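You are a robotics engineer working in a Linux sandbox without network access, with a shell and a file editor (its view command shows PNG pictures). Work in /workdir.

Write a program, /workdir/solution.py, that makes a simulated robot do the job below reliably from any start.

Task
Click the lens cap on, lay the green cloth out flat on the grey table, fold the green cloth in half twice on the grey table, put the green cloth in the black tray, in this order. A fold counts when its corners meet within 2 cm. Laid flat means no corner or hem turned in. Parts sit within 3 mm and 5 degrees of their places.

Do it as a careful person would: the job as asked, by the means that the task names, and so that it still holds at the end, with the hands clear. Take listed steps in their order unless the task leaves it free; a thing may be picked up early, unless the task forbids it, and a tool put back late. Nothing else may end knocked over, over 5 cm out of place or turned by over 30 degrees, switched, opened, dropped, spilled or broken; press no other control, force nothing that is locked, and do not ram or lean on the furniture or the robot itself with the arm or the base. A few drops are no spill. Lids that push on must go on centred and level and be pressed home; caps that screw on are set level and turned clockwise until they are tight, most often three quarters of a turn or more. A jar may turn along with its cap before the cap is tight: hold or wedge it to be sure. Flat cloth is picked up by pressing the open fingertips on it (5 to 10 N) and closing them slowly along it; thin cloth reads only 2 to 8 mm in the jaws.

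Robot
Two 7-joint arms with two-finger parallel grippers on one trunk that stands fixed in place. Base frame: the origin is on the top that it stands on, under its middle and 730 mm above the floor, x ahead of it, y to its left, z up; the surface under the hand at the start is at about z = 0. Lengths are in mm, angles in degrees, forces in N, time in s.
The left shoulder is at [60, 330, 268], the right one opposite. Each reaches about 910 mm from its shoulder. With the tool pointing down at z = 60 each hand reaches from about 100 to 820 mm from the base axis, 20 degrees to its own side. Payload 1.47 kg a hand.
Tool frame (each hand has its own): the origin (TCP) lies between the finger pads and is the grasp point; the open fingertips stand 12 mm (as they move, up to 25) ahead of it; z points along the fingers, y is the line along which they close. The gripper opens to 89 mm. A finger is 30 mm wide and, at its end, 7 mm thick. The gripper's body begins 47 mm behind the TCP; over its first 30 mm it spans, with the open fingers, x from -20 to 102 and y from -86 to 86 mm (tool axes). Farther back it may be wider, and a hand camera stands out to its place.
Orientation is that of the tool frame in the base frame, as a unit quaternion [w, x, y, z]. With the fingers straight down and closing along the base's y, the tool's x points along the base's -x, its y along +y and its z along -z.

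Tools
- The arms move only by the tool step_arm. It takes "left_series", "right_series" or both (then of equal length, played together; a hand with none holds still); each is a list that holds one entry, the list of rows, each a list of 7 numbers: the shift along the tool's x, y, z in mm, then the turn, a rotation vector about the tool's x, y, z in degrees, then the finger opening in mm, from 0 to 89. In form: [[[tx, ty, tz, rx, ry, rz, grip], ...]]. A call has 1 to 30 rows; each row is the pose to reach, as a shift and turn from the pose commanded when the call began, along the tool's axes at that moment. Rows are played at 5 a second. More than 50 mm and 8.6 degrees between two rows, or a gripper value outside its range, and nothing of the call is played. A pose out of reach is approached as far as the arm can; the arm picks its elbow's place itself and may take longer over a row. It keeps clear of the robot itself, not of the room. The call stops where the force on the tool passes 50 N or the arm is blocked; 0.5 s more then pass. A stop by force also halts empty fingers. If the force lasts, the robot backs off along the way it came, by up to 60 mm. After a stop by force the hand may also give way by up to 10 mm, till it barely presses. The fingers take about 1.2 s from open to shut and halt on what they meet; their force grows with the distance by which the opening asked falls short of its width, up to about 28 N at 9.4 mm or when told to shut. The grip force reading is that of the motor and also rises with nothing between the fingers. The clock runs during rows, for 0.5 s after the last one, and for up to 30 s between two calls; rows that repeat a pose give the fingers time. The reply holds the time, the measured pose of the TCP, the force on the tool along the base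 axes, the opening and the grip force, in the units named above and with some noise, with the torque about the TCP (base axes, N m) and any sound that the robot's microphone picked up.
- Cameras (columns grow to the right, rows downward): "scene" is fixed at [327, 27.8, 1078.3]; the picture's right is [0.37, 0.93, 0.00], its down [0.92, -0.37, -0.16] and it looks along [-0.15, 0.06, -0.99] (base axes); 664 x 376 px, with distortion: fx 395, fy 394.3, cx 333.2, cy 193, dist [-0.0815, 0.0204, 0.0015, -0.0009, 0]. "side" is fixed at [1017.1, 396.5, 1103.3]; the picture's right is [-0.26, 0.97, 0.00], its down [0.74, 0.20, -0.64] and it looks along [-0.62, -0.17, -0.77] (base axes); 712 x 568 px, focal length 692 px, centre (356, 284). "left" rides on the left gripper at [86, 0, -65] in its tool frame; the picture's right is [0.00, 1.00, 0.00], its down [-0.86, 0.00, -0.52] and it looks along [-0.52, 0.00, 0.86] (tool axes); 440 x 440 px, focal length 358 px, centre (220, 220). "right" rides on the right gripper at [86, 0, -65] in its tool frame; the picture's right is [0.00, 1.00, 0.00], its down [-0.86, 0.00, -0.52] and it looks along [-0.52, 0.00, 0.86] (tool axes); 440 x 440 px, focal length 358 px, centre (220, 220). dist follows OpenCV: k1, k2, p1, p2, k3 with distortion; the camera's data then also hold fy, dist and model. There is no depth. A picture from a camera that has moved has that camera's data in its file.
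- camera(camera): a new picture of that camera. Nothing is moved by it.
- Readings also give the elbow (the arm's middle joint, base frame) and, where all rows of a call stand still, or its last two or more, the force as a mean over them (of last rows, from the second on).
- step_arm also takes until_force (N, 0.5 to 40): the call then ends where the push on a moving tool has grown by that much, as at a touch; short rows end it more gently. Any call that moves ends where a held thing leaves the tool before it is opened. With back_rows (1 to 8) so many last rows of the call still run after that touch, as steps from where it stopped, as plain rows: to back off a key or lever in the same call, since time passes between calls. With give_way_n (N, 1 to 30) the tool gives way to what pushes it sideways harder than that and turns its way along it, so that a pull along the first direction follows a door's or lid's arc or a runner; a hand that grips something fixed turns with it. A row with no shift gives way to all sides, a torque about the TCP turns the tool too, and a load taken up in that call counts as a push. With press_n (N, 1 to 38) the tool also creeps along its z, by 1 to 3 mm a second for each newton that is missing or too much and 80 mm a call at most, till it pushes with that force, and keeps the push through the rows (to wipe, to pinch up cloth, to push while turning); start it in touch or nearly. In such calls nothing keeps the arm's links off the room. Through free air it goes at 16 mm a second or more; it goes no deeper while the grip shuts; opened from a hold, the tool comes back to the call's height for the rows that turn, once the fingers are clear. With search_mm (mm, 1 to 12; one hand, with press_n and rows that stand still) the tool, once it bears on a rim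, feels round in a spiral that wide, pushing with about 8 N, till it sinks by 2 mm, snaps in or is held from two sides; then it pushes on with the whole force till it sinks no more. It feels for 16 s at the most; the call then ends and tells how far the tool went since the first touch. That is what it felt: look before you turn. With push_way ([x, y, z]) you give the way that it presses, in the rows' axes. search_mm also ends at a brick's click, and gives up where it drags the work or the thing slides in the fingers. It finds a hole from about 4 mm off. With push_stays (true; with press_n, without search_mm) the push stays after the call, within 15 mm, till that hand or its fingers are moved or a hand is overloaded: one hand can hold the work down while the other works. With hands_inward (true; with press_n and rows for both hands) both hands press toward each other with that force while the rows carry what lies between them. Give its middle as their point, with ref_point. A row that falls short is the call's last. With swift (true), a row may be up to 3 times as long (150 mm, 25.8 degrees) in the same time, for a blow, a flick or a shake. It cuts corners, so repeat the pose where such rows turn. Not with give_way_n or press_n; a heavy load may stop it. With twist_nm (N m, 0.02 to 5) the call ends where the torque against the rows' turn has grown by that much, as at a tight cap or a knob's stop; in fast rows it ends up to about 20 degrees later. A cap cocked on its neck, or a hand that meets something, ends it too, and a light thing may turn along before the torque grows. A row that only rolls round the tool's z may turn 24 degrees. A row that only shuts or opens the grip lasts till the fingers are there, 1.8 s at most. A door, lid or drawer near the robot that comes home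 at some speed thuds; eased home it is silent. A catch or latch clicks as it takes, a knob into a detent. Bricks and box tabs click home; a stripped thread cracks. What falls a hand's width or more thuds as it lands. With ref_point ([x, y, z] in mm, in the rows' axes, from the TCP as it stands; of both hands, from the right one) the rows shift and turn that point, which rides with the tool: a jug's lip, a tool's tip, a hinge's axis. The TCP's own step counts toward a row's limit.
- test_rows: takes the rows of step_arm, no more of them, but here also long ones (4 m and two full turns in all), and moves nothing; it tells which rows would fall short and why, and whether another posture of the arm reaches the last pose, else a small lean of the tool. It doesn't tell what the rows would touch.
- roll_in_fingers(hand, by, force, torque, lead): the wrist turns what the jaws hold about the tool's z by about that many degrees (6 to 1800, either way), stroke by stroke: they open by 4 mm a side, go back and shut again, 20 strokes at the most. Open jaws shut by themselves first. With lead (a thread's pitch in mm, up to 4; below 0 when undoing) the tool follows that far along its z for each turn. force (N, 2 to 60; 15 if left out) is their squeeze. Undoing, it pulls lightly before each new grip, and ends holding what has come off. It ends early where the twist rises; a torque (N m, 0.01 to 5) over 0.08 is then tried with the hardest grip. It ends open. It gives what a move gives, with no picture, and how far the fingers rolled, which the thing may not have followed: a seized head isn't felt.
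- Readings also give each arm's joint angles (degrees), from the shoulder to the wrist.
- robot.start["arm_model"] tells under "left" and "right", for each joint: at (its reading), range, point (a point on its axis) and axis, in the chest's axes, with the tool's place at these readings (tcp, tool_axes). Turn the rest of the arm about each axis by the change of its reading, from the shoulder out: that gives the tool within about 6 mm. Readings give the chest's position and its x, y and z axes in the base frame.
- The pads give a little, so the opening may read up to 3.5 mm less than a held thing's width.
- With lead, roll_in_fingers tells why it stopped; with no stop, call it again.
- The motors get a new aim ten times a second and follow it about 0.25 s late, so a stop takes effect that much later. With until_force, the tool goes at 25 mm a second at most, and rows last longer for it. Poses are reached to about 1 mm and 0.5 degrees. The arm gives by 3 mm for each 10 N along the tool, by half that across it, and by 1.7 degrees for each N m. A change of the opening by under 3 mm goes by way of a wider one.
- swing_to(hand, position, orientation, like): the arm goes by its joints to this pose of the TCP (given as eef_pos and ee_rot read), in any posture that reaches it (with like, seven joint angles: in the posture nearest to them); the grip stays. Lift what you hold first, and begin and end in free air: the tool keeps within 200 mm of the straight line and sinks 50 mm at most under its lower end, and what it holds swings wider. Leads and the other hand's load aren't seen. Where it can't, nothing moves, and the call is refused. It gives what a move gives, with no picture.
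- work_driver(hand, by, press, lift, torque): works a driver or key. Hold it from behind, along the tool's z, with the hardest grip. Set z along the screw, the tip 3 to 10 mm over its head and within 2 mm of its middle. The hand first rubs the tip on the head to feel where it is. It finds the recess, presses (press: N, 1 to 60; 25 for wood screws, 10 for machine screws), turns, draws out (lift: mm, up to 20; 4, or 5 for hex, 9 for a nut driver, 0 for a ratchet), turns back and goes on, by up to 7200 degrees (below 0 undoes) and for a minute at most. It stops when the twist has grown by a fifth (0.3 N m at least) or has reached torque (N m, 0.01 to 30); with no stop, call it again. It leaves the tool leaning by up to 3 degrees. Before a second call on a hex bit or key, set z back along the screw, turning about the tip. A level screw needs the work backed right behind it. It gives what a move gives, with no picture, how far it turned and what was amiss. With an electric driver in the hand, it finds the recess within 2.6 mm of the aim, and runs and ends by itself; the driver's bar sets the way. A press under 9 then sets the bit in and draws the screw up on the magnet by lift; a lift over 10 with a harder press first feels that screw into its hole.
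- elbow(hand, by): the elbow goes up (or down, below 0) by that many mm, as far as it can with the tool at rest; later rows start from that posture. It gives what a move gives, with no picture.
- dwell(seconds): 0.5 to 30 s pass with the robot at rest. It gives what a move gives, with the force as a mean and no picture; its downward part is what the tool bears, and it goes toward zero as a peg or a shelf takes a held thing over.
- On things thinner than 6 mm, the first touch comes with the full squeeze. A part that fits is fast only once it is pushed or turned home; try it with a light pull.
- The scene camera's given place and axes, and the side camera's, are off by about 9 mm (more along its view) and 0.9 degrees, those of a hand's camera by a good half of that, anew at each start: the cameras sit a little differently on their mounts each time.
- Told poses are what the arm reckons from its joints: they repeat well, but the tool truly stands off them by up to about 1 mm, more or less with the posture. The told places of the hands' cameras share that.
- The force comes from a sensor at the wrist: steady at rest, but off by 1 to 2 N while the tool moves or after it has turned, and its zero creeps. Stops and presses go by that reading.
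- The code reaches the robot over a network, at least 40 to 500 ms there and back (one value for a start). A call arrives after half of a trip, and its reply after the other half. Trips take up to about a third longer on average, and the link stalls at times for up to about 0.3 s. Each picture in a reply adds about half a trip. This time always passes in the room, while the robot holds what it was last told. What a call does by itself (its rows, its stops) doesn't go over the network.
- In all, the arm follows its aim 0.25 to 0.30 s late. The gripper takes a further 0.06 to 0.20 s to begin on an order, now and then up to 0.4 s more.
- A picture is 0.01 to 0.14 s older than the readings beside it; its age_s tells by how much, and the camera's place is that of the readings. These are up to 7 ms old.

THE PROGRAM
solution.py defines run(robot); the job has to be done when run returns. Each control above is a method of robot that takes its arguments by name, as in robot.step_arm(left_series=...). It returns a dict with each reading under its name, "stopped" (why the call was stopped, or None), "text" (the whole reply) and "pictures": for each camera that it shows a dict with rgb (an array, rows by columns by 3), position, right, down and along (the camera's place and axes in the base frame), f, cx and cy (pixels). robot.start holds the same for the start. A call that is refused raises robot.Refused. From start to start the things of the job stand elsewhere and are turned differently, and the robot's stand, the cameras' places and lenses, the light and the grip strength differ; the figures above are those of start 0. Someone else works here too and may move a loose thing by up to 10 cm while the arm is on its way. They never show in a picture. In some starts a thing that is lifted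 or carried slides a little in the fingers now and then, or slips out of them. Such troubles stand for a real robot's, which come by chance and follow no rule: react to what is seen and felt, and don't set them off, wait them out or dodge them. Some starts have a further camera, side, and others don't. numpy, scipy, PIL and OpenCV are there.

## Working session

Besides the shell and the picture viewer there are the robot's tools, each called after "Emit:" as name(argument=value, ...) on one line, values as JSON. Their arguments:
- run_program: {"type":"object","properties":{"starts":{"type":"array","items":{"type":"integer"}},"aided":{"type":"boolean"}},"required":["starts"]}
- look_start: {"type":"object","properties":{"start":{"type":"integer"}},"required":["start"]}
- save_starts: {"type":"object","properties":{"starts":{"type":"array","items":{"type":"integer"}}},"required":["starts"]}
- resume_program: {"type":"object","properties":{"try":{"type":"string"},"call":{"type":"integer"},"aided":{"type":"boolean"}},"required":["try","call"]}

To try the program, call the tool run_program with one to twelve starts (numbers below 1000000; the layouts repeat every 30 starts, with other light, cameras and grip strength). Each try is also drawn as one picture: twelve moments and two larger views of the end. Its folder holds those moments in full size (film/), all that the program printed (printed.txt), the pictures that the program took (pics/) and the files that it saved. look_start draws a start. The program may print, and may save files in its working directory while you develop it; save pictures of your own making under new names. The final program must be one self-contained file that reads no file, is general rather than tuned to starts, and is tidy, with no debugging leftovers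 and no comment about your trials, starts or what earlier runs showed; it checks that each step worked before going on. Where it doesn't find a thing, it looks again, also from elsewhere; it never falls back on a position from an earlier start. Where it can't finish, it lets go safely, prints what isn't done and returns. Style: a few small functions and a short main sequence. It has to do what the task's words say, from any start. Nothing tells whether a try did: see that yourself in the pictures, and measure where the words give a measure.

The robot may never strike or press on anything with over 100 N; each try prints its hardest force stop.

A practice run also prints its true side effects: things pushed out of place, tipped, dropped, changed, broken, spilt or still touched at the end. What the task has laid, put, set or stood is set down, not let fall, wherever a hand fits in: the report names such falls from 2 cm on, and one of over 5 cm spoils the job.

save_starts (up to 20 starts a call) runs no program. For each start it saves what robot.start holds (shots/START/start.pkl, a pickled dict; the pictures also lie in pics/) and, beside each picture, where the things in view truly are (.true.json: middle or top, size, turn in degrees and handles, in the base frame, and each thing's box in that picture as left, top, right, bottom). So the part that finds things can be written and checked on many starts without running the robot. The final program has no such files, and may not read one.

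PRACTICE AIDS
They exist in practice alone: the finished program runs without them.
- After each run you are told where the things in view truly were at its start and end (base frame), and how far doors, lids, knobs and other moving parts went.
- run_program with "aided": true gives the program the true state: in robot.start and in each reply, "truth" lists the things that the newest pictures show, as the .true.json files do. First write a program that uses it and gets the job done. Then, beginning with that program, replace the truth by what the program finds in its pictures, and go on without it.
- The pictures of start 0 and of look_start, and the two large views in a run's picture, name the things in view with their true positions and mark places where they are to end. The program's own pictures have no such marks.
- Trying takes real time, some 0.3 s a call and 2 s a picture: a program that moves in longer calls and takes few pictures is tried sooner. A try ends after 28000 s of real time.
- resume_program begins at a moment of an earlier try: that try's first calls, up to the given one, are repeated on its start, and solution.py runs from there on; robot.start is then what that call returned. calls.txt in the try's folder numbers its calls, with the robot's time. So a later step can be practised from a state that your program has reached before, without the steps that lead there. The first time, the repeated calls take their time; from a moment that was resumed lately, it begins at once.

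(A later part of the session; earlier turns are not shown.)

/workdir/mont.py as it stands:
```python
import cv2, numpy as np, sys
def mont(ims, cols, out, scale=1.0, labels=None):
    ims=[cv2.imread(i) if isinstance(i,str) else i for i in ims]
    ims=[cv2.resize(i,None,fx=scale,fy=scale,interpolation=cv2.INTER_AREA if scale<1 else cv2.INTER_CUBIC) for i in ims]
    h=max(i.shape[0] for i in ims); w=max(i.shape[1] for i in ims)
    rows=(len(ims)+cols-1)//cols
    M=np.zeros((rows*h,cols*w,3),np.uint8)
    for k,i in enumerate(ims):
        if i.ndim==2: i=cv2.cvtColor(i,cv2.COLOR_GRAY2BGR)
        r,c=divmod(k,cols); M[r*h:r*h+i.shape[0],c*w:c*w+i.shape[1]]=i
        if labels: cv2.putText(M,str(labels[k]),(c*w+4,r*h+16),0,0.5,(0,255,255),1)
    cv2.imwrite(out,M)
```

View /workdir/v/a.png

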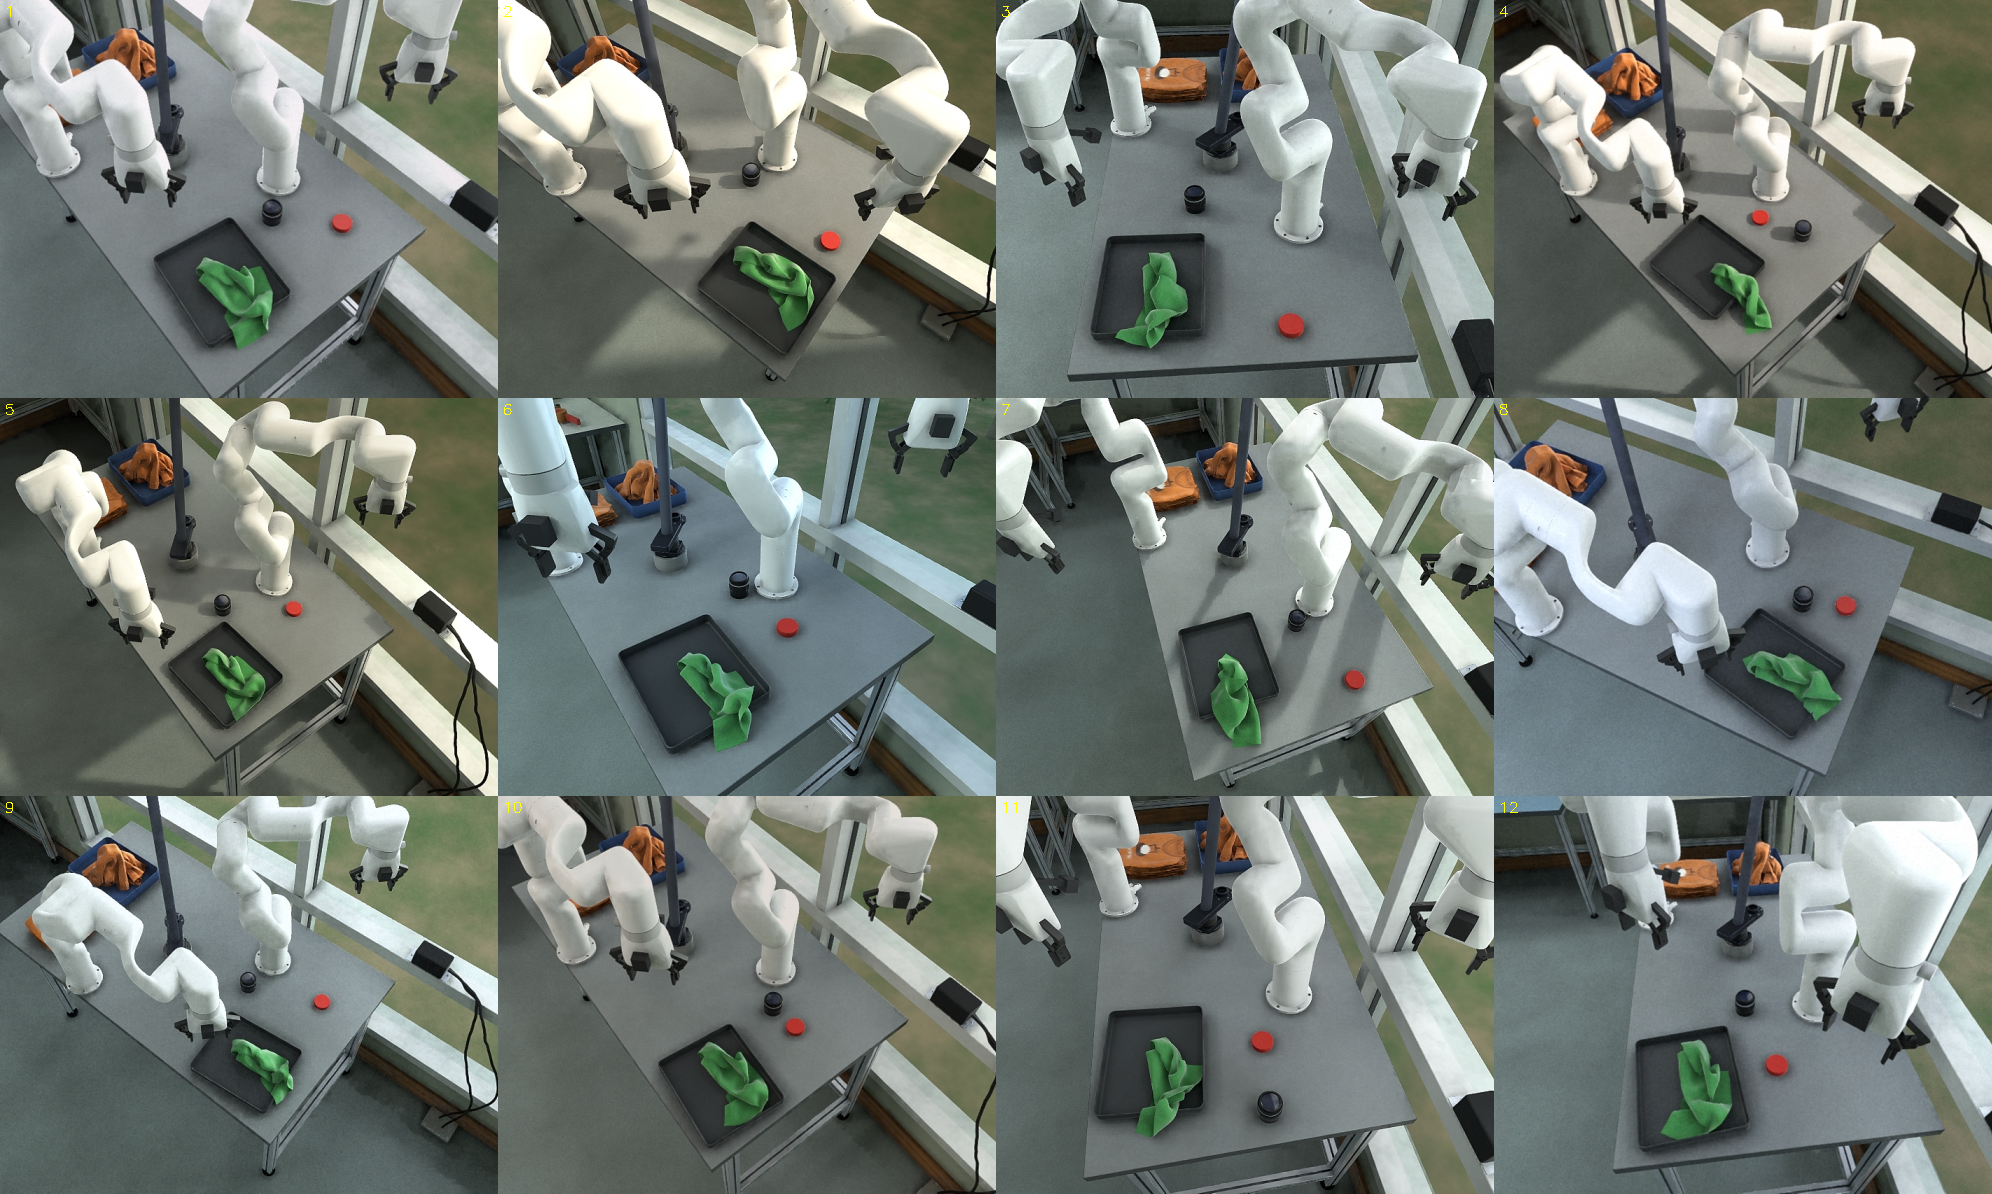

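```bash
cd /workdir; cat > dv.py <<'E'
import cv2, numpy as np, pickle, json, glob
from mont import mont
def start(i): return pickle.load(open(f'shots/{i}/start.pkl','rb'))
def truth(i):
    T={}
    for f in glob.glob(f'shots/{i}/pics/*.true.json'):
        for t in json.load(open(f))['things']: T[t['name']]=t
    return T
def project(p,P):
    d=np.asarray(P,float)-p['position']
    z=d@np.array(p['along']); x=d@np.array(p['right'])/z; y=d@np.array(p['down'])/z
    if 'dist' in p:
        k1,k2,p1,p2,k3=p['dist'][:5]; r=x*x+y*y; s=1+r*(k1+r*(k2+r*k3))
        x,y=x*s+2*p1*x*y+p2*(r+2*x*x),y*s+p1*(r+2*y*y)+2*p2*x*y
    return np.stack([p['cx']+p['f']*x,p['cy']+p.get('fy',p['f'])*y],-1)
def ortho(p,x0,x1,y0,y1,res=2,z=0,grid=100):
    X,Y=np.meshgrid(np.arange(x0,x1,res),np.arange(y0,y1,res),indexing='ij')
    uv=project(p,np.stack([X,Y,X*0+z],-1)).astype(np.float32)
    im=cv2.remap(np.ascontiguousarray(p['rgb'][...,::-1]),uv[...,0],uv[...,1],cv2.INTER_LINEAR)
    if grid:
        for x in range(int(np.ceil(x0/grid))*grid,int(x1),grid):
            cv2.putText(im,str(x),(0,int((x-x0)/res)),0,0.4,(0,255,255),1)
            for y in range(int(np.ceil(y0/grid))*grid,int(y1),grid):
                cv2.circle(im,(int((y-y0)/res),int((x-x0)/res)),1,(0,255,255),-1)
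        for y in range(int(np.ceil(y0/grid))*grid,int(y1),grid): cv2.putText(im,str(y),(int((y-y0)/res)-10,12),0,0.4,(0,255,255),1)
    return im
E
python3 -c "
from dv import *
import collections
print(collections.Counter((c,start(i)['pictures'][c].get('model'),len(start(i)['pictures'][c].get('dist',[]))) for i in range(40) for c in start(i)['pictures']))
for i in range(12): print([(c,p['rgb'].shape,p['f']) for c,p in start(i)['pictures'].items()])
mont([ortho(start(i)['pictures'][c],-700,750,-700,750,1.5) for i,c in [(7,'scene'),(8,'scene')]],2,'v/a.png')
"
```

```text
Counter({('scene', 'radial', 5): 40, ('right', None, 0): 40, ('left', None, 0): 40, ('side', None, 0): 40})
[('scene', (376, 664, 3), 395.0), ('right', (440, 440, 3), 358.3), ('left', (440, 440, 3), 358.3), ('side', (568, 712, 3), 691.8)]
[('scene', (376, 664, 3), 369.5), ('right', (440, 440, 3), 358.3), ('left', (440, 440, 3), 358.3), ('side', (568, 712, 3), 721.7)]
[('scene', (376, 664, 3), 350.0), ('right', (440, 440, 3), 358.3), ('left', (440, 440, 3), 358.3), ('side', (568, 712, 3), 528.3)]
[('scene', (376, 664, 3), 333.0), ('right', (440, 440, 3), 358.3), ('left', (440, 440, 3), 358.3), ('side', (568, 712, 3), 780.3)]
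[('scene', (376, 664, 3), 441.4), ('right', (440, 440, 3), 358.3), ('left', (440, 440, 3), 358.3), ('side', (568, 712, 3), 780.3)]
[('scene', (376, 664, 3), 325.2), ('right', (440, 440, 3), 358.3), ('left', (440, 440, 3), 358.3), ('side', (568, 712, 3), 780.3)]
[('scene', (376, 664, 3), 309.3), ('right', (440, 440, 3), 358.3), ('left', (440, 440, 3), 358.3), ('side', (568, 712, 3), 547.7)]
[('scene', (376, 664, 3), 389.5), ('right', (440, 440, 3), 358.3), ('left', (440, 440, 3), 358.3), ('side', (568, 712, 3), 492.2)]
[('scene', (376, 664, 3), 443.8), ('right', (440, 440, 3), 358.3), ('left', (440, 440, 3), 358.3), ('side', (568, 712, 3), 751.0)]
[('scene', (376, 664, 3), 424.4), ('right', (440, 440, 3), 358.3), ('left', (440, 440, 3), 358.3), ('side', (568, 712, 3), 780.3)]
[('scene', (376, 664, 3), 419.3), ('right', (440, 440, 3), 358.3), ('left', (440, 440, 3), 358.3), ('side', (568, 712, 3), 683.4)]
[('scene', (376, 664, 3), 305.5), ('right', (440, 440, 3), 358.3), ('left', (440, 440, 3), 358.3), ('side', (568, 712, 3), 566.2)]
```

View /workdir/v/a.png

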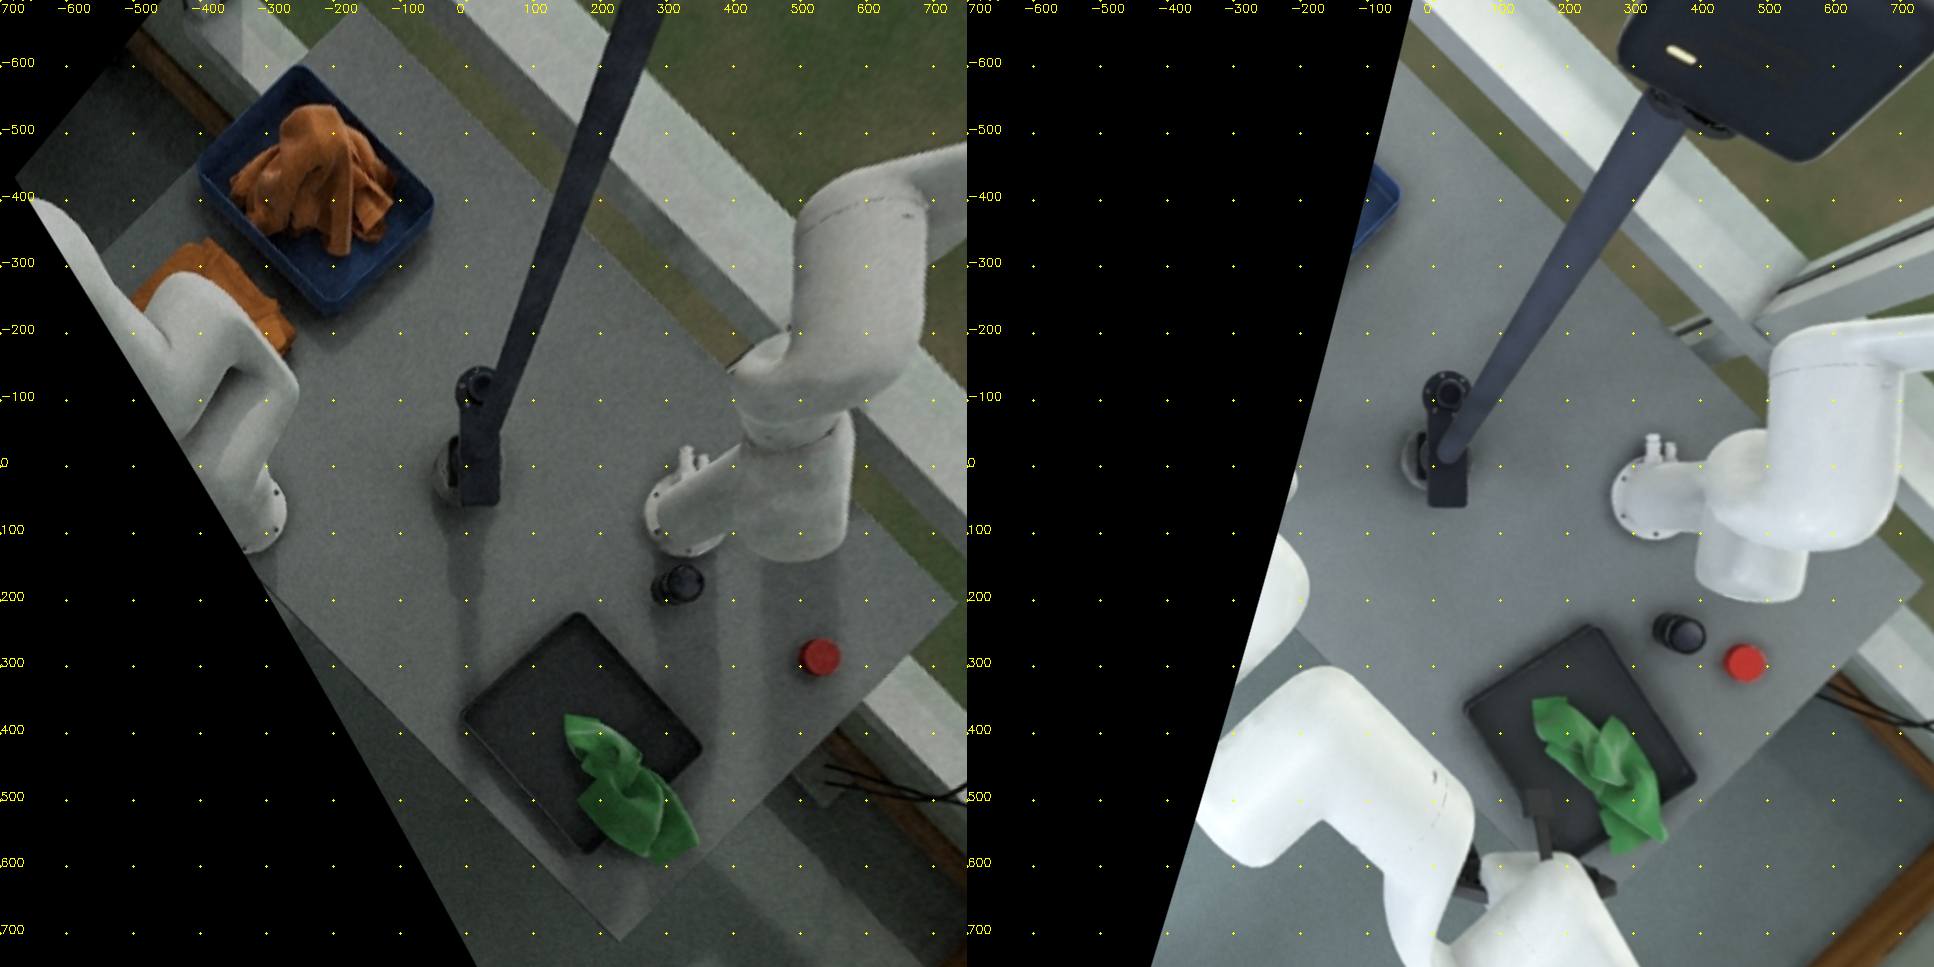

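```bash
cd /workdir; mkdir -p ex; cat > ex/lib0.py <<'E'
import time, pickle
import numpy as np, cv2
from scipy.spatial.transform import Rotation as Rot, Slerp
np.set_printoptions(precision=1, suppress=True, linewidth=200)
A=lambda *a: np.array(a,float)
def down(yaw, pitch=0.0, roll=0.0):
    "yaw: direction the camera looks toward; pitch>0 swings the fingers toward that direction"
    return Rot.from_euler('z',yaw,degrees=True)*Rot.from_euler('y',180-pitch,degrees=True)*Rot.from_euler('z',roll,degrees=True)
class Bot:
    def __init__(s, robot):
        s.r=robot; s.s=dict(robot.start); s.grip={h:(89 if s.s[h+'_finger_gap']>80 else 0 if s.s[h+'_finger_force']>10 else s.s[h+'_finger_gap']) for h in('left','right')}; s.T={}; s.note(robot.start); s.t0=time.time()
    def note(s,rep):
        s.s.update(rep)
        t=rep.get('truth')
        if t:
            if isinstance(t,dict): t=t.get('things',t)
            for x in t: s.T[x['name']]=x
        return rep
    def pos(s,h): return np.array(s.s[h+'_eef_pos'],float)
    def rot(s,h):
        w,x,y,z=s.s[h+'_ee_rot']; return Rot.from_quat([x,y,z,w])
    def cam(s,c):
        return s.note(s.r.camera(camera=c))['pictures'][c]
    def rows(s,h,poses):
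        p0,Ri=s.pos(h),s.rot(h).inv()
        return [[*map(float,Ri.apply(p-p0)),*map(float,(Ri*R).as_rotvec(degrees=True)),float(g)] for p,R,g in poses]
    def play(s,paths,**kw):
        n=len(next(iter(paths.values())))
        for i in range(0,n,20 if n>30 else 30):
            j=i+(20 if n>30 else 30)
            rep=s.note(s.r.step_arm(**{h+'_series':[s.rows(h,p[i:j])] for h,p in paths.items()},**kw))
            if rep['stopped']: print('  STOP',rep['stopped']); break
        return rep
    def lines(s,goals,step=40,turn=7.5,n=1):
        G={}
        for h,g in goals.items():
            p,R,gr=(list(g)+[None,None])[:3]
            p=s.pos(h) if p is None else np.array(p,float); R=s.rot(h) if R is None else R; gr=s.grip[h] if gr is None else gr
            G[h]=(p,R,gr)
            n=max(n,int(np.ceil(np.linalg.norm(p-s.pos(h))/step)),int(np.ceil(np.degrees((s.rot(h).inv()*R).magnitude())/turn)))
        out={}
        for h,(p,R,gr) in G.items():
            rv=(s.rot(h).inv()*R).as_rotvec()
            out[h]=[(s.pos(h)+(p-s.pos(h))*k/n,s.rot(h)*Rot.from_rotvec(rv*k/n),s.grip[h]+(gr-s.grip[h])*k/n) for k in range(1,n+1)]
            s.grip[h]=gr
        return out
    def go(s,h,p=None,R=None,g=None,step=40,n=1,turn=7.5,**kw):
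        rep=s.play(s.lines({h:(p,R,g)},step,turn,n),**kw); s.show(h); return rep
    def go2(s,goals,step=40,n=1,**kw):
        rep=s.play(s.lines(goals,step,n=n),**kw)
        for h in goals: s.show(h)
        return rep
    def swing(s,h,p,R,like=None):
        x,y,z,w=R.as_quat()
        kw={} if like is None else {'like':[float(a) for a in like]}
        try: rep=s.note(s.r.swing_to(hand=h,position=[float(a) for a in p],orientation=[w,x,y,z],**kw))
        except s.r.Refused as e: print('REFUSED',e); return None
        if rep['stopped']: print('  STOP',rep['stopped'])
        s.show(h); return rep
    def show(s,h):
        print(f"[{time.time()-s.t0:.0f}s t={s.s['t']}]",h,s.pos(h),'F',s.s[h+'_wrist_force'],'gap',s.s[h+'_finger_gap'],s.s[h+'_finger_force'],'q',s.s[h+'_joint angles'])
    def cloth(s,cams=('scene','side')):
        for c in cams: s.cam(c)
        t=s.T['green cloth']; print('CLOTH',{k:v for k,v in t.items() if k not in('box','name')}); return np.array(t['own_corners'])
E
cat > ex/e1.py <<'E'
def run(robot):
    print(type(robot.start.get('truth')), robot.start.get('truth'))
    b=Bot(robot)
    c=b.cloth()
    p=c[2]+A(-15,5,0)
    b.go('right',[350,-200,350])
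    rep=b.go('left',[p[0],p[1],200],down(0),50)
    print(rep['text'], list(rep), list(rep['pictures']))
    b.cam('left')
    rep=b.go('left',[p[0],p[1],50])
    rep=b.go('left',[p[0],p[1],5],until_force=4); print(rep['text'])
    rep=b.go('left',g=0,n=10,press_n=6); print(rep['text'])
    b.cam('left')
    b.go('left',[p[0]-50,p[1]-50,200]); b.cloth()
    b.go('left',[400,100,500]); b.cloth(('scene','side','left'))
    b.swing('right',[400,-250,300],down(90,45))
    b.cloth(('scene','side','right'))
E
cat ex/lib0.py ex/e1.py > solution.py
```

```text
(no output)
```

Emit:
run_program(starts=[4], aided=true)

```text
start 4: the program ran to its end; ended at 30 s after 20 calls; force stops 0; side effects: lens cloth is still touched; picture: runs/003_start4/film.png
truly, at the start (base frame, mm): camera lens middle [246.0, 433.0, 30.0], turned 69.0 degrees; lens cap middle [188.0, 297.0, 8.0], turned 32.0 degrees; green cloth middle [453.0, 235.0, 29.0], its own corners [[377.0, 220.0, 5.0], [459.0, 240.0, 5.0], [584.0, 263.0, 1.0], [407.0, 258.0, 23.0]], 19% lying open; grey table top [-7.0, 35.0, 0.0], turned 45.0 degrees; cloth tray top [370.0, 137.0, 4.0], turned 52.0 degrees; black tray middle [370.0, 137.0, 15.0], turned 52.0 degrees
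truly, at the end (base frame, mm): camera lens middle [246.0, 433.0, 30.0], turned 69.0 degrees; lens cap middle [188.0, 297.0, 8.0], turned 32.0 degrees; green cloth middle [370.0, 98.0, 329.0], its own corners [[376.0, 73.0, 145.0], [380.0, 85.0, 204.0], [414.0, 100.0, 476.0], [339.0, 124.0, 342.0]], 9% lying open; cloth tray top [370.0, 137.0, 4.0], turned 52.0 degrees
left joints allow a turn about the tool's z of: [360.0, -30.0]
chest position: [-0.2, 0.0, 267.9]
chest axes: [[1.0, 0.0, 0.0], [0.0, 1.0, 0.0], [0.0, 0.0, 1.0]]
stopped in row 2 (left hand): the force on the tool changed by as much as was asked; the commanded pose now lies on the row's line, as far along as the tool got
[70s t=18.9] left [570.9 268.   26.9] F [0.3, 0.0, 5.8] gap 3.5 6.4 q [-119.0, -46.5, 120.7, 114.5, 53.0, 51.6, 152.1]
t: 18.9
left_eef_pos: [570.9, 268.0, 26.9]
left_ee_rot: [0.001, 0.001, 1.0, -0.001]
left_wrist_force: [0.3, 0.0, 5.8]
left_mean force: [0.18, 0.39, 6.09]
left_ft_torque: [0.01, 0.04, -0.01]
left_finger_gap: 3.5
left_finger_force: 6.4
left_joint angles: [-119.0, -46.5, 120.7, 114.5, 53.0, 51.6, 152.1]
left_elbow: [210.9, 150.0, 450.2]
right_eef_pos: [350.4, -200.1, 350.3]
right_ee_rot: [0.0, -0.001, 1.0, 0.0]
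right_wrist_force: [0.1, 0.1, -0.2]
right_mean force: [0.09, -0.04, -0.04]
right_ft_torque: [-0.01, 0.01, 0.0]
right_finger_gap: 88.8
right_finger_force: 0.1
right_joint angles: [34.0, -31.2, -7.2, 125.3, -3.7, 85.7, -151.9]
right_elbow: [-25.1, -394.9, 545.9]
left joints allow a turn about the tool's z of: [360.0, -30.0]
chest position: [-0.2, 0.0, 267.9]
chest axes: [[1.0, 0.0, 0.0001], [0.0, 1.0, 0.0001], [-0.0001, -0.0001, 1.0]]
[84s t=20.7] left [518.  217.3 196.8] F [0.1, -0.3, 0.2] gap 3.2 5.4 q [-85.8, -34.3, 88.0, 117.7, 37.2, 68.2, 166.2]
CLOTH {'centre': [447.0, 201.0, 70.0], 'corners': [[485.0, 266.0, 142.0], [356.0, 164.0, 5.0], [409.0, 136.0, 17.0], [530.0, 217.0, 172.0]], 'top_z': 189.0, 'own_corners': [[386.0, 218.0, 6.0], [462.0, 237.0, 5.0], [530.0, 217.0, 172.0], [437.0, 235.0, 46.0]], 'lies_open': 0.13}
[101s t=23.5] left [401.7 100.6 500.5] F [0.2, 0.2, -0.1] gap 3.2 5.6 q [-85.9, -46.9, 54.5, 69.5, 50.1, 129.4, 175.2]
CLOTH {'centre': [372.0, 103.0, 329.0], 'corners': [[402.0, 148.0, 197.0], [314.0, 129.0, 189.0], [361.0, 43.0, 313.0], [416.0, 63.0, 249.0]], 'top_z': 491.0, 'own_corners': [[382.0, 89.0, 144.0], [385.0, 94.0, 203.0], [414.0, 100.0, 476.0], [344.0, 131.0, 343.0]], 'lies_open': 0.09}
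[123s t=29.1] right [ 400.4 -250.2  299.7] F [0.4, -0.2, -0.6] gap 88.8 0.1 q [-22.5, -22.6, 6.6, 135.0, 45.3, 86.0, 62.2]
CLOTH {'centre': [370.0, 97.0, 329.0], 'corners': [[373.0, 149.0, 431.0], [306.0, 110.0, 189.0], [363.0, 36.0, 315.0], [414.0, 59.0, 250.0]], 'top_z': 491.0, 'own_corners': [[375.0, 73.0, 145.0], [380.0, 85.0, 204.0], [414.0, 100.0, 476.0], [339.0, 124.0, 343.0]], 'lies_open': 0.09}
```

```bash
cd /workdir; ls runs/003_start4 runs/003_start4/*/; cat runs/003_start4/calls.txt; grep -v -E "^(right_|chest|left_)" runs/003_start4/printed.txt | cut -c1-400 | head -30
```

```text
runs/003_start4:
calls.txt
film
film.png
pics
printed.txt
solution.py

runs/003_start4/film/:
00_0s.png
01_0s.png
02_0s.png
03_6s.png
04_19s.png
05_21s.png
06_21s.png
07_24s.png
08_29s.png
09_29s.png
10_29s.png
11_30s.png

runs/003_start4/pics/:
000_left.json
000_left.png
000_right.json
000_right.png
000_scene.json
000_scene.png
000_side.json
000_side.png
001_scene.json
001_scene.png
002_side.json
002_side.png
006_left.json
006_left.png
011_left.json
011_left.png
013_scene.json
013_scene.png
014_side.json
014_side.png
016_scene.json
016_scene.png
017_side.json
017_side.png
018_left.json
018_left.png
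021_scene.json
021_scene.png
022_side.json
022_side.png
023_right.json
023_right.png
1 0.1 s camera
2 0.3 s camera
3 2.4 s step_arm
4 6.4 s step_arm
5 6.6 s camera
6 8.2 s step_arm
7 10.3 s step_arm
8 18.9 s step_arm
9 19.0 s camera
10 20.7 s step_arm
11 20.8 s camera
12 21.0 s camera
13 23.5 s step_arm
14 23.7 s camera
15 23.8 s camera
16 24.0 s camera
17 29.1 s swing_to
18 29.2 s camera
19 29.4 s camera
20 29.5 s camera
<class 'list'> [{'name': 'camera lens', 'centre': [246.0, 433.0, 30.0], 'size': [56.0, 56.0, 60.0], 'yaw': 69.0, 'tilt': 0, 'foot_top_z': [0.0, 60.0]}, {'name': 'lens cap', 'centre': [188.0, 297.0, 8.0], 'size': [55.0, 55.0, 16.0], 'yaw': 32.0, 'tilt': 0, 'foot_top_z': [0.0, 16.0]}, {'name': 'green cloth', 'centre': [453.0, 235.0, 29.0], 'corners': [[565.0, 336.0, 6.0], [362.0, 170.0, 12.0], [402.
CLOTH {'centre': [453.0, 235.0, 29.0], 'corners': [[565.0, 336.0, 6.0], [362.0, 170.0, 12.0], [402.0, 149.0, 31.0], [584.0, 263.0, 1.0]], 'top_z': 68.0, 'own_corners': [[377.0, 220.0, 5.0], [459.0, 240.0, 5.0], [584.0, 263.0, 1.0], [407.0, 258.0, 23.0]], 'lies_open': 0.19}
[4s t=2.4] right [ 350.1 -200.7  350.1] F [-0.2, -0.2, 0.3] gap 88.8 0.1 q [34.0, -31.4, -7.3, 125.5, -3.7, 85.6, -152.0]
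[9s t=6.4] left [568.7 267.3 199.4] F [0.0, -0.4, 0.5] gap 50.0 0.1 q [-106.2, -32.4, 100.9, 108.2, 34.4, 68.9, 162.8]
t: 6.4
left joints allow a turn about the tool's z of: [360.0, -20.0]
[13s t=8.2] left [568.9 269.   51. ] F [0.0, -0.3, 0.2] gap 50.0 0.0 q [-117.1, -43.7, 118.0, 115.1, 49.5, 53.2, 154.1]
  STOP stopped in row 2 (left hand): the force on the tool changed by as much as was asked; the commanded pose now lies on the row's line, as far along as the tool got
[21s t=10.3] left [570.  268.1  25.2] F [0.1, -0.2, 1.7] gap 50.0 0.1 q [-119.0, -46.6, 120.8, 114.6, 52.9, 51.3, 152.4]
t: 10.3
left joints allow a turn about the tool's z of: [360.0, -30.0]
stopped in row 2 (left hand): the force on the tool changed by as much as was asked; the commanded pose now lies on the row's line, as far along as the tool got
[70s t=18.9] left [570.9 268.   26.9] F [0.3, 0.0, 5.8] gap 3.5 6.4 q [-119.0, -46.5, 120.7, 114.5, 53.0, 51.6, 152.1]
t: 18.9
left joints allow a turn about the tool's z of: [360.0, -30.0]
[84s t=20.7] left [518.  217.3 196.8] F [0.1, -0.3, 0.2] gap 3.2 5.4 q [-85.8, -34.3, 88.0, 117.7, 37.2, 68.2, 166.2]
CLOTH {'centre': [447.0, 201.0, 70.0], 'corners': [[485.0, 266.0, 142.0], [356.0, 164.0, 5.0], [409.0, 136.0, 17.0], [530.0, 217.0, 172.0]], 'top_z': 189.0, 'own_corners': [[386.0, 218.0, 6.0], [462.0, 237.0, 5.0], [530.0, 217.0, 172.0], [437.0, 235.0, 46.0]], 'lies_open': 0.13}
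[101s t=23.5] left [401.7 100.6 500.5] F [0.2, 0.2, -0.1] gap 3.2 5.6 q [-85.9, -46.9, 54.5, 69.5, 50.1, 129.4, 175.2]
CLOTH {'centre': [372.0, 103.0, 329.0], 'corners': [[402.0, 148.0, 197.0], [314.0, 129.0, 189.0], [361.0, 43.0, 313.0], [416.0, 63.0, 249.0]], 'top_z': 491.0, 'own_corners': [[382.0, 89.0, 144.0], [385.0, 94.0, 203.0], [414.0, 100.0, 476.0], [344.0, 131.0, 343.0]], 'lies_open': 0.09}
[123s t=29.1] right [ 400.4 -250.2  299.7] F [0.4, -0.2, -0.6] gap 88.8 0.1 q [-22.5, -22.6, 6.6, 135.0, 45.3, 86.0, 62.2]
CLOTH {'centre': [370.0, 97.0, 329.0], 'corners': [[373.0, 149.0, 431.0], [306.0, 110.0, 189.0], [363.0, 36.0, 315.0], [414.0, 59.0, 250.0]], 'top_z': 491.0, 'own_corners': [[375.0, 73.0, 145.0], [380.0, 85.0, 204.0], [414.0, 100.0, 476.0], [339.0, 124.0, 343.0]], 'lies_open': 0.09}
```

View /workdir/runs/003_start4/film.png

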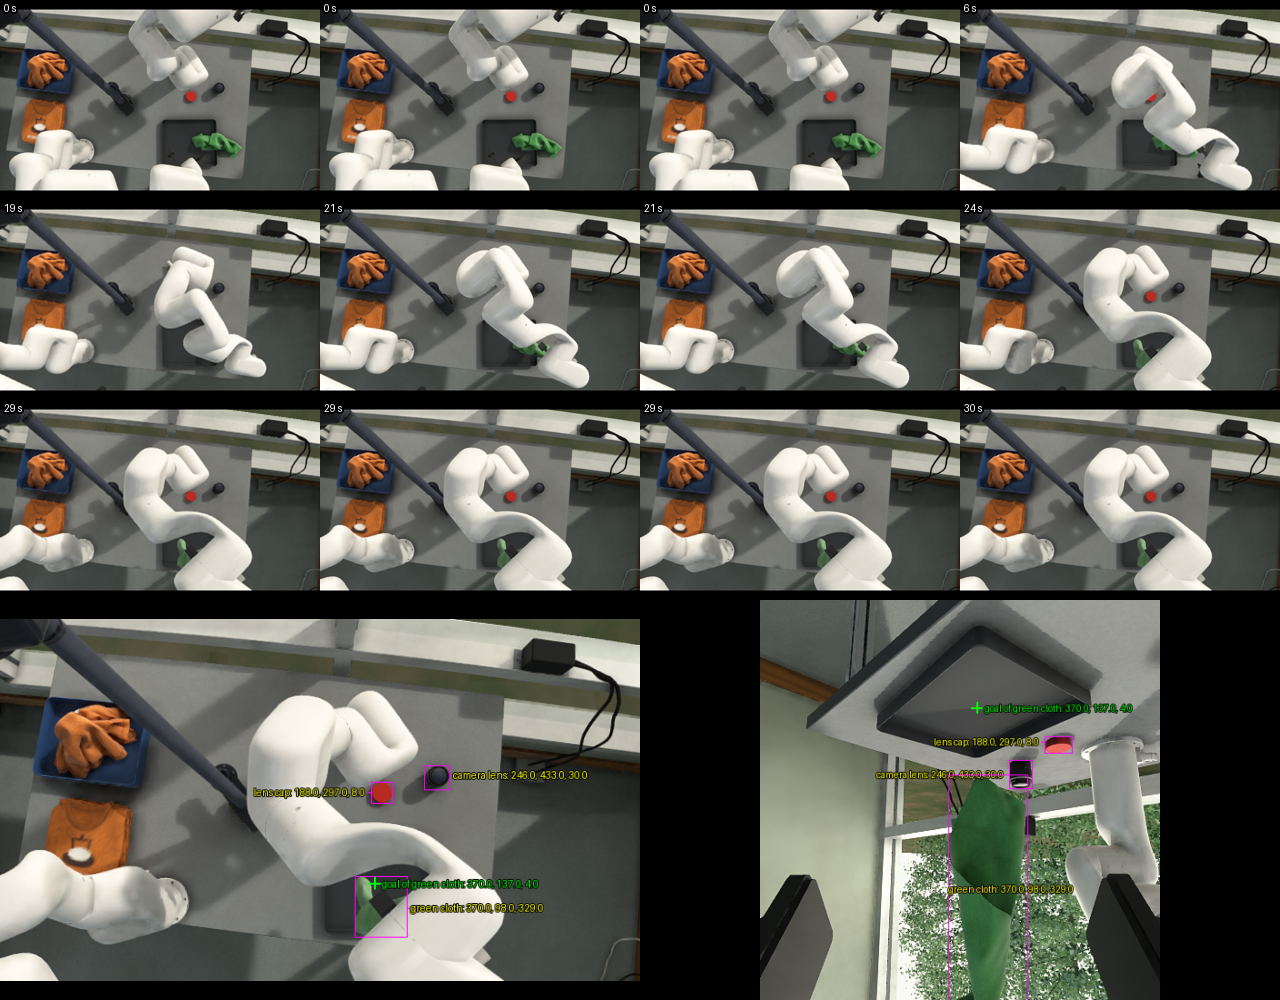

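```bash
cd /workdir; python3 -c "
from mont import *
d='runs/003_start4/pics/'
mont([d+x+'.png' for x in ['006_left','011_left','018_left','023_right','014_side','022_side']],3,'v/a.png',0.9)
"
```

```text
(no output)
```

View /workdir/v/a.png

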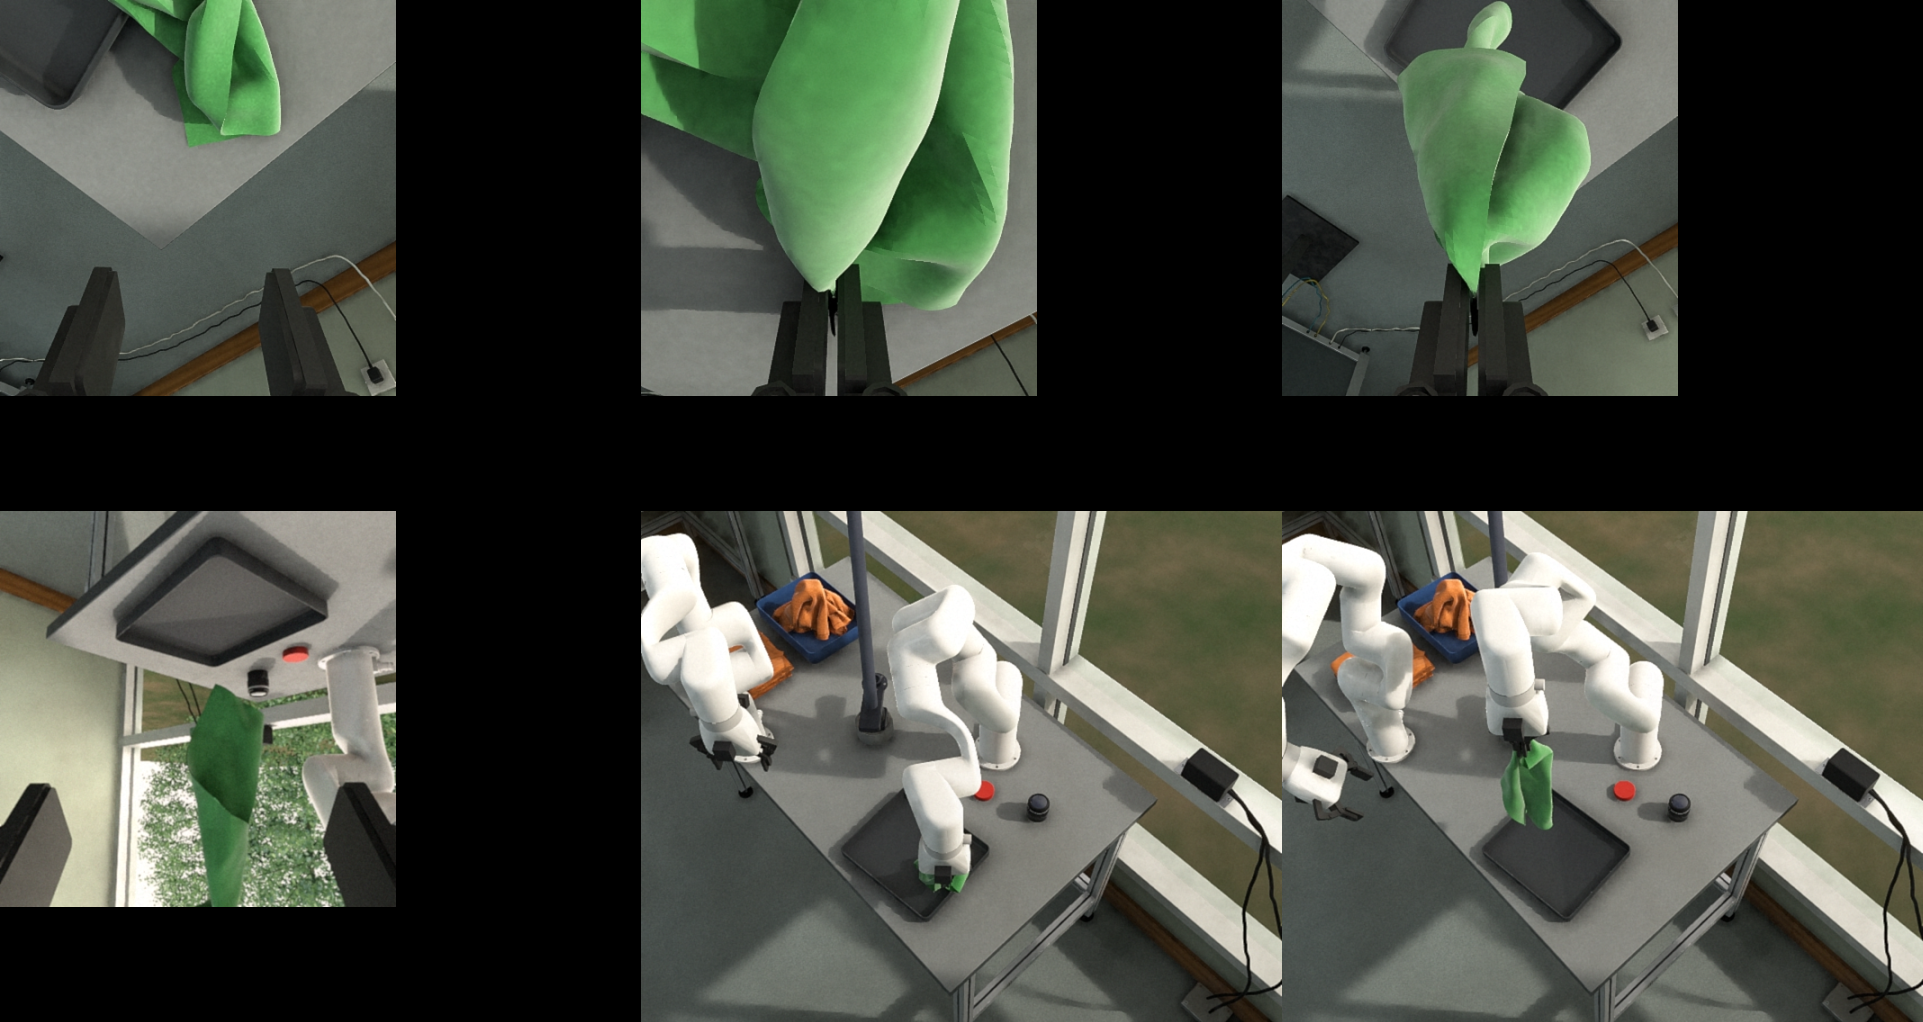

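```bash
cd /workdir; cat > ex/e2.py <<'E'
def run(robot):
    b=Bot(robot)
    c=b.cloth(('side',))
    p=c[np.argmin(c[:,2])]+A(0,0,15)
    R=down(90,80)
    b.go('right',p+A(0,-150,20),R,70)
    b.cloth(('right',))
    b.go('right',p+A(0,-10,0),R)
    b.cloth(('right',))
    b.go('right',g=0)
    b.cloth(('right',))
    b.go2({'left':([400,250,400],),'right':([400,-80,350],down(90,45))})
    b.cloth(('right','side'))
    b.go('right',[400,-80,500],down(90,0))
    b.go('left',g=89)
    b.go('left',[400,350,450])
    b.cloth(('right','side'))
    b.swing('left',[400,200,300],down(-90,45))
    b.cloth(('left','side'))
    for yaw in (45,0,-45):
        b.go('right',R=down(yaw))
        b.cloth(('left',))
E
cat ex/lib0.py ex/e2.py > solution.py
```

```text
(no output)
```

Emit:
resume_program(try="runs/003_start4", call=20, aided=true)

```text
start 4: the program ran to its end; ended at 56 s after 24 calls; force stops 0; side effects: lens cloth is still touched; picture: runs/004_start4/film.png
truly, at the start (base frame, mm): camera lens middle [246.0, 433.0, 30.0], turned 69.0 degrees; lens cap middle [188.0, 297.0, 8.0], turned 32.0 degrees; green cloth middle [453.0, 235.0, 29.0], its own corners [[377.0, 220.0, 5.0], [459.0, 240.0, 5.0], [584.0, 263.0, 1.0], [407.0, 258.0, 23.0]], 19% lying open; grey table top [-7.0, 35.0, 0.0], turned 45.0 degrees; cloth tray top [370.0, 137.0, 4.0], turned 52.0 degrees; black tray middle [370.0, 137.0, 15.0], turned 52.0 degrees
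truly, at the end (base frame, mm): camera lens middle [246.0, 433.0, 30.0], turned 69.0 degrees; lens cap middle [188.0, 297.0, 8.0], turned 32.0 degrees; green cloth middle [435.0, -77.0, 300.0], its own corners [[386.0, -78.0, 500.0], [434.0, -11.0, 231.0], [478.0, -43.0, 101.0], [421.0, -160.0, 239.0]], 10% lying open; grey table top [-7.0, 35.0, 0.0], turned 45.0 degrees; cloth tray top [370.0, 137.0, 4.0], turned 52.0 degrees; black tray middle [370.0, 137.0, 15.0], turned 52.0 degrees
.0, 330.0], [357.0, 239.0, 326.0], [401.0, -89.0, 339.0], [401.0, -89.0, 339.0]], 'top_z': 393.0, 'own_corners': [[401.0, -89.0, 339.0], [443.0, 93.0, 162.0], [412.0, 249.0, 376.0], [365.0, 120.0, 305.0]], 'lies_open': 0.21}
[46s t=43.5] right [400.1 -79.8 500.4] F [-0.1, 0.7, -0.4] gap 2.5 11.0 q [-7.7, -1.4, 43.0, 71.9, 0.9, 108.9, 125.4]
[52s t=45.5] left [399.9 249.3 400. ] F [0.2, -0.4, 0.0] gap 88.8 0.1 q [-79.7, -56.5, 46.4, 107.1, 40.9, 112.7, 148.9]
[55s t=46.8] left [399.5 350.1 449.9] F [0.4, -0.2, 0.0] gap 88.8 0.0 q [-87.6, -44.3, 44.3, 98.7, 32.0, 112.7, 140.7]
CLOTH {'centre': [386.0, -33.0, 302.0], 'corners': [[486.0, -18.0, 243.0], [343.0, 47.0, 162.0], [340.0, -61.0, 228.0], [401.0, -94.0, 499.0]], 'top_z': 507.0, 'own_corners': [[401.0, -94.0, 499.0], [353.0, -82.0, 229.0], [317.0, 8.0, 109.0], [486.0, -18.0, 243.0]], 'lies_open': 0.1}
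[64s t=49.4] left [400.4 199.7 299.8] F [-0.4, 0.7, -0.3] gap 88.8 0.0 q [-15.5, -24.8, 8.2, 137.3, 48.8, 80.7, 67.3]
CLOTH {'centre': [397.0, -50.0, 301.0], 'corners': [[484.0, -46.0, 242.0], [378.0, 19.0, 151.0], [344.0, -66.0, 226.0], [450.0, -92.0, 227.0]], 'top_z': 507.0, 'own_corners': [[401.0, -94.0, 499.0], [362.0, -97.0, 231.0], [350.0, -22.0, 101.0], [484.0, -46.0, 242.0]], 'lies_open': 0.1}
[72s t=51.9] right [399.9 -79.7 499.7] F [-0.1, 0.1, -0.4] gap 2.5 11.3 q [-7.3, -1.2, 42.7, 71.9, 0.8, 109.1, 170.7]
CLOTH {'centre': [424.0, -55.0, 299.0], 'corners': [[476.0, 1.0, 152.0], [377.0, -26.0, 226.0], [428.0, -122.0, 225.0], [485.0, -115.0, 241.0]], 'top_z': 506.0, 'own_corners': [[390.0, -90.0, 499.0], [363.0, -46.0, 229.0], [429.0, 1.0, 100.0], [485.0, -115.0, 241.0]], 'lies_open': 0.1}
[80s t=54.4] right [400.1 -79.3 500.5] F [-0.6, -0.3, -0.1] gap 2.5 10.8 q [-91.4, -51.3, 50.9, 65.6, 58.9, 135.0, 175.5]
CLOTH {'centre': [434.0, -74.0, 300.0], 'corners': [[451.0, -12.0, 231.0], [385.0, -50.0, 191.0], [425.0, -141.0, 236.0], [501.0, -94.0, 142.0]], 'top_z': 507.0, 'own_corners': [[386.0, -79.0, 500.0], [451.0, -12.0, 231.0], [484.0, -57.0, 100.0], [425.0, -141.0, 236.0]], 'lies_open': 0.1}
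[84s t=55.6] right [400.4 -79.3 500.1] F [0.1, 0.0, -0.3] gap 2.5 10.7 q [-109.8, -64.1, 29.6, 63.3, 84.6, 153.4, 175.3]
CLOTH {'centre': [435.0, -78.0, 300.0], 'corners': [[510.0, -71.0, 152.0], [428.0, -12.0, 231.0], [383.0, -79.0, 191.0], [428.0, -164.0, 241.0]], 'top_z': 507.0, 'own_corners': [[386.0, -78.0, 500.0], [428.0, -12.0, 231.0], [475.0, -40.0, 101.0], [428.0, -164.0, 241.0]], 'lies_open': 0.1}
```

```bash
cd /workdir; cat > mp.py <<'E'
import sys,glob,os
from mont import *
# mp.py rundir cols scale pattern...
d=sys.argv[1]; cols=int(sys.argv[2]); sc=float(sys.argv[3]); fs=[]
d=glob.glob('runs/'+d+'*')[0]
for p in sys.argv[4:]:
    if '-' in p and p[0].isdigit():
        a,b=map(int,p.split('-')); fs+=[f for f in sorted(glob.glob(d+'/pics/*.png')) if a<=int(os.path.basename(f).split('_')[0])<=b]
    elif p.startswith('/'): fs+=sorted(glob.glob(d+p+'*.png'))
    else: fs+=sorted(glob.glob(d+'/pics/*'+p+'*.png'))
ims=[cv2.imread(f) for f in fs]
ims=[cv2.resize(i,None,fx=440/max(i.shape),fy=440/max(i.shape),interpolation=cv2.INTER_AREA) for i in ims]
mont(ims,cols,'v/a.png',sc,[os.path.basename(f)[:-4] for f in fs]); print(len(fs))
E
python3 mp.py 004 5 0.85 1-99; head -c 2500 runs/004_start4/printed.txt | cut -c1-200
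```

```text
14
CLOTH {'centre': [370.0, 98.0, 329.0], 'corners': [[366.0, 150.0, 422.0], [306.0, 110.0, 189.0], [363.0, 37.0, 315.0], [415.0, 59.0, 250.0]], 'top_z': 491.0, 'own_corners': [[376.0, 73.0, 145.0], [381
[7s t=31.6] right [375.8 -76.5 180.2] F [0.5, 0.2, -0.4] gap 70.0 0.0 q [-8.5, 0.9, 13.2, 152.2, 89.5, 78.6, 27.2]
CLOTH {'centre': [371.0, 97.0, 329.0], 'corners': [[366.0, 149.0, 421.0], [309.0, 110.0, 189.0], [363.0, 36.0, 315.0], [416.0, 57.0, 250.0]], 'top_z': 491.0, 'own_corners': [[378.0, 71.0, 145.0], [382
[12s t=33.2] right [376.7  63.1 159.4] F [0.2, -0.1, -0.8] gap 70.0 0.0 q [5.1, 12.8, 24.8, 142.4, 111.3, 64.3, 22.3]
CLOTH {'centre': [371.0, 98.0, 329.0], 'corners': [[373.0, 149.0, 431.0], [309.0, 112.0, 189.0], [363.0, 37.0, 315.0], [416.0, 57.0, 250.0]], 'top_z': 491.0, 'own_corners': [[379.0, 74.0, 144.0], [383
[28s t=39.1] right [376.2  62.9 160.4] F [0.3, -0.1, -0.8] gap 2.5 11.0 q [5.1, 12.4, 24.9, 142.6, 111.5, 64.2, 22.4]
CLOTH {'centre': [375.0, 99.0, 329.0], 'corners': [[413.0, 139.0, 199.0], [358.0, 149.0, 412.0], [354.0, 53.0, 323.0], [407.0, 58.0, 278.0]], 'top_z': 491.0, 'own_corners': [[377.0, 62.0, 146.0], [386
[37s t=41.1] left [399.8 249.3 400.2] F [0.1, -0.1, -0.6] gap 4.0 3.4 q [-79.7, -56.4, 46.4, 107.0, 40.9, 112.8, 148.9]
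[37s t=41.1] right [400.6 -80.  349.6] F [-0.1, 0.3, -0.8] gap 2.5 11.2 q [-6.8, -26.1, 18.2, 131.5, 55.4, 73.2, 83.3]
CLOTH {'centre': [384.0, 111.0, 322.0], 'corners': [[400.0, 272.0, 330.0], [357.0, 239.0, 326.0], [401.0, -89.0, 339.0], [401.0, -89.0, 339.0]], 'top_z': 393.0, 'own_corners': [[401.0, -89.0, 339.0], 
[46s t=43.5] right [400.1 -79.8 500.4] F [-0.1, 0.7, -0.4] gap 2.5 11.0 q [-7.7, -1.4, 43.0, 71.9, 0.9, 108.9, 125.4]
[52s t=45.5] left [399.9 249.3 400. ] F [0.2, -0.4, 0.0] gap 88.8 0.1 q [-79.7, -56.5, 46.4, 107.1, 40.9, 112.7, 148.9]
[55s t=46.8] left [399.5 350.1 449.9] F [0.4, -0.2, 0.0] gap 88.8 0.0 q [-87.6, -44.3, 44.3, 98.7, 32.0, 112.7, 140.7]
CLOTH {'centre': [386.0, -33.0, 302.0], 'corners': [[486.0, -18.0, 243.0], [343.0, 47.0, 162.0], [340.0, -61.0, 228.0], [401.0, -
```

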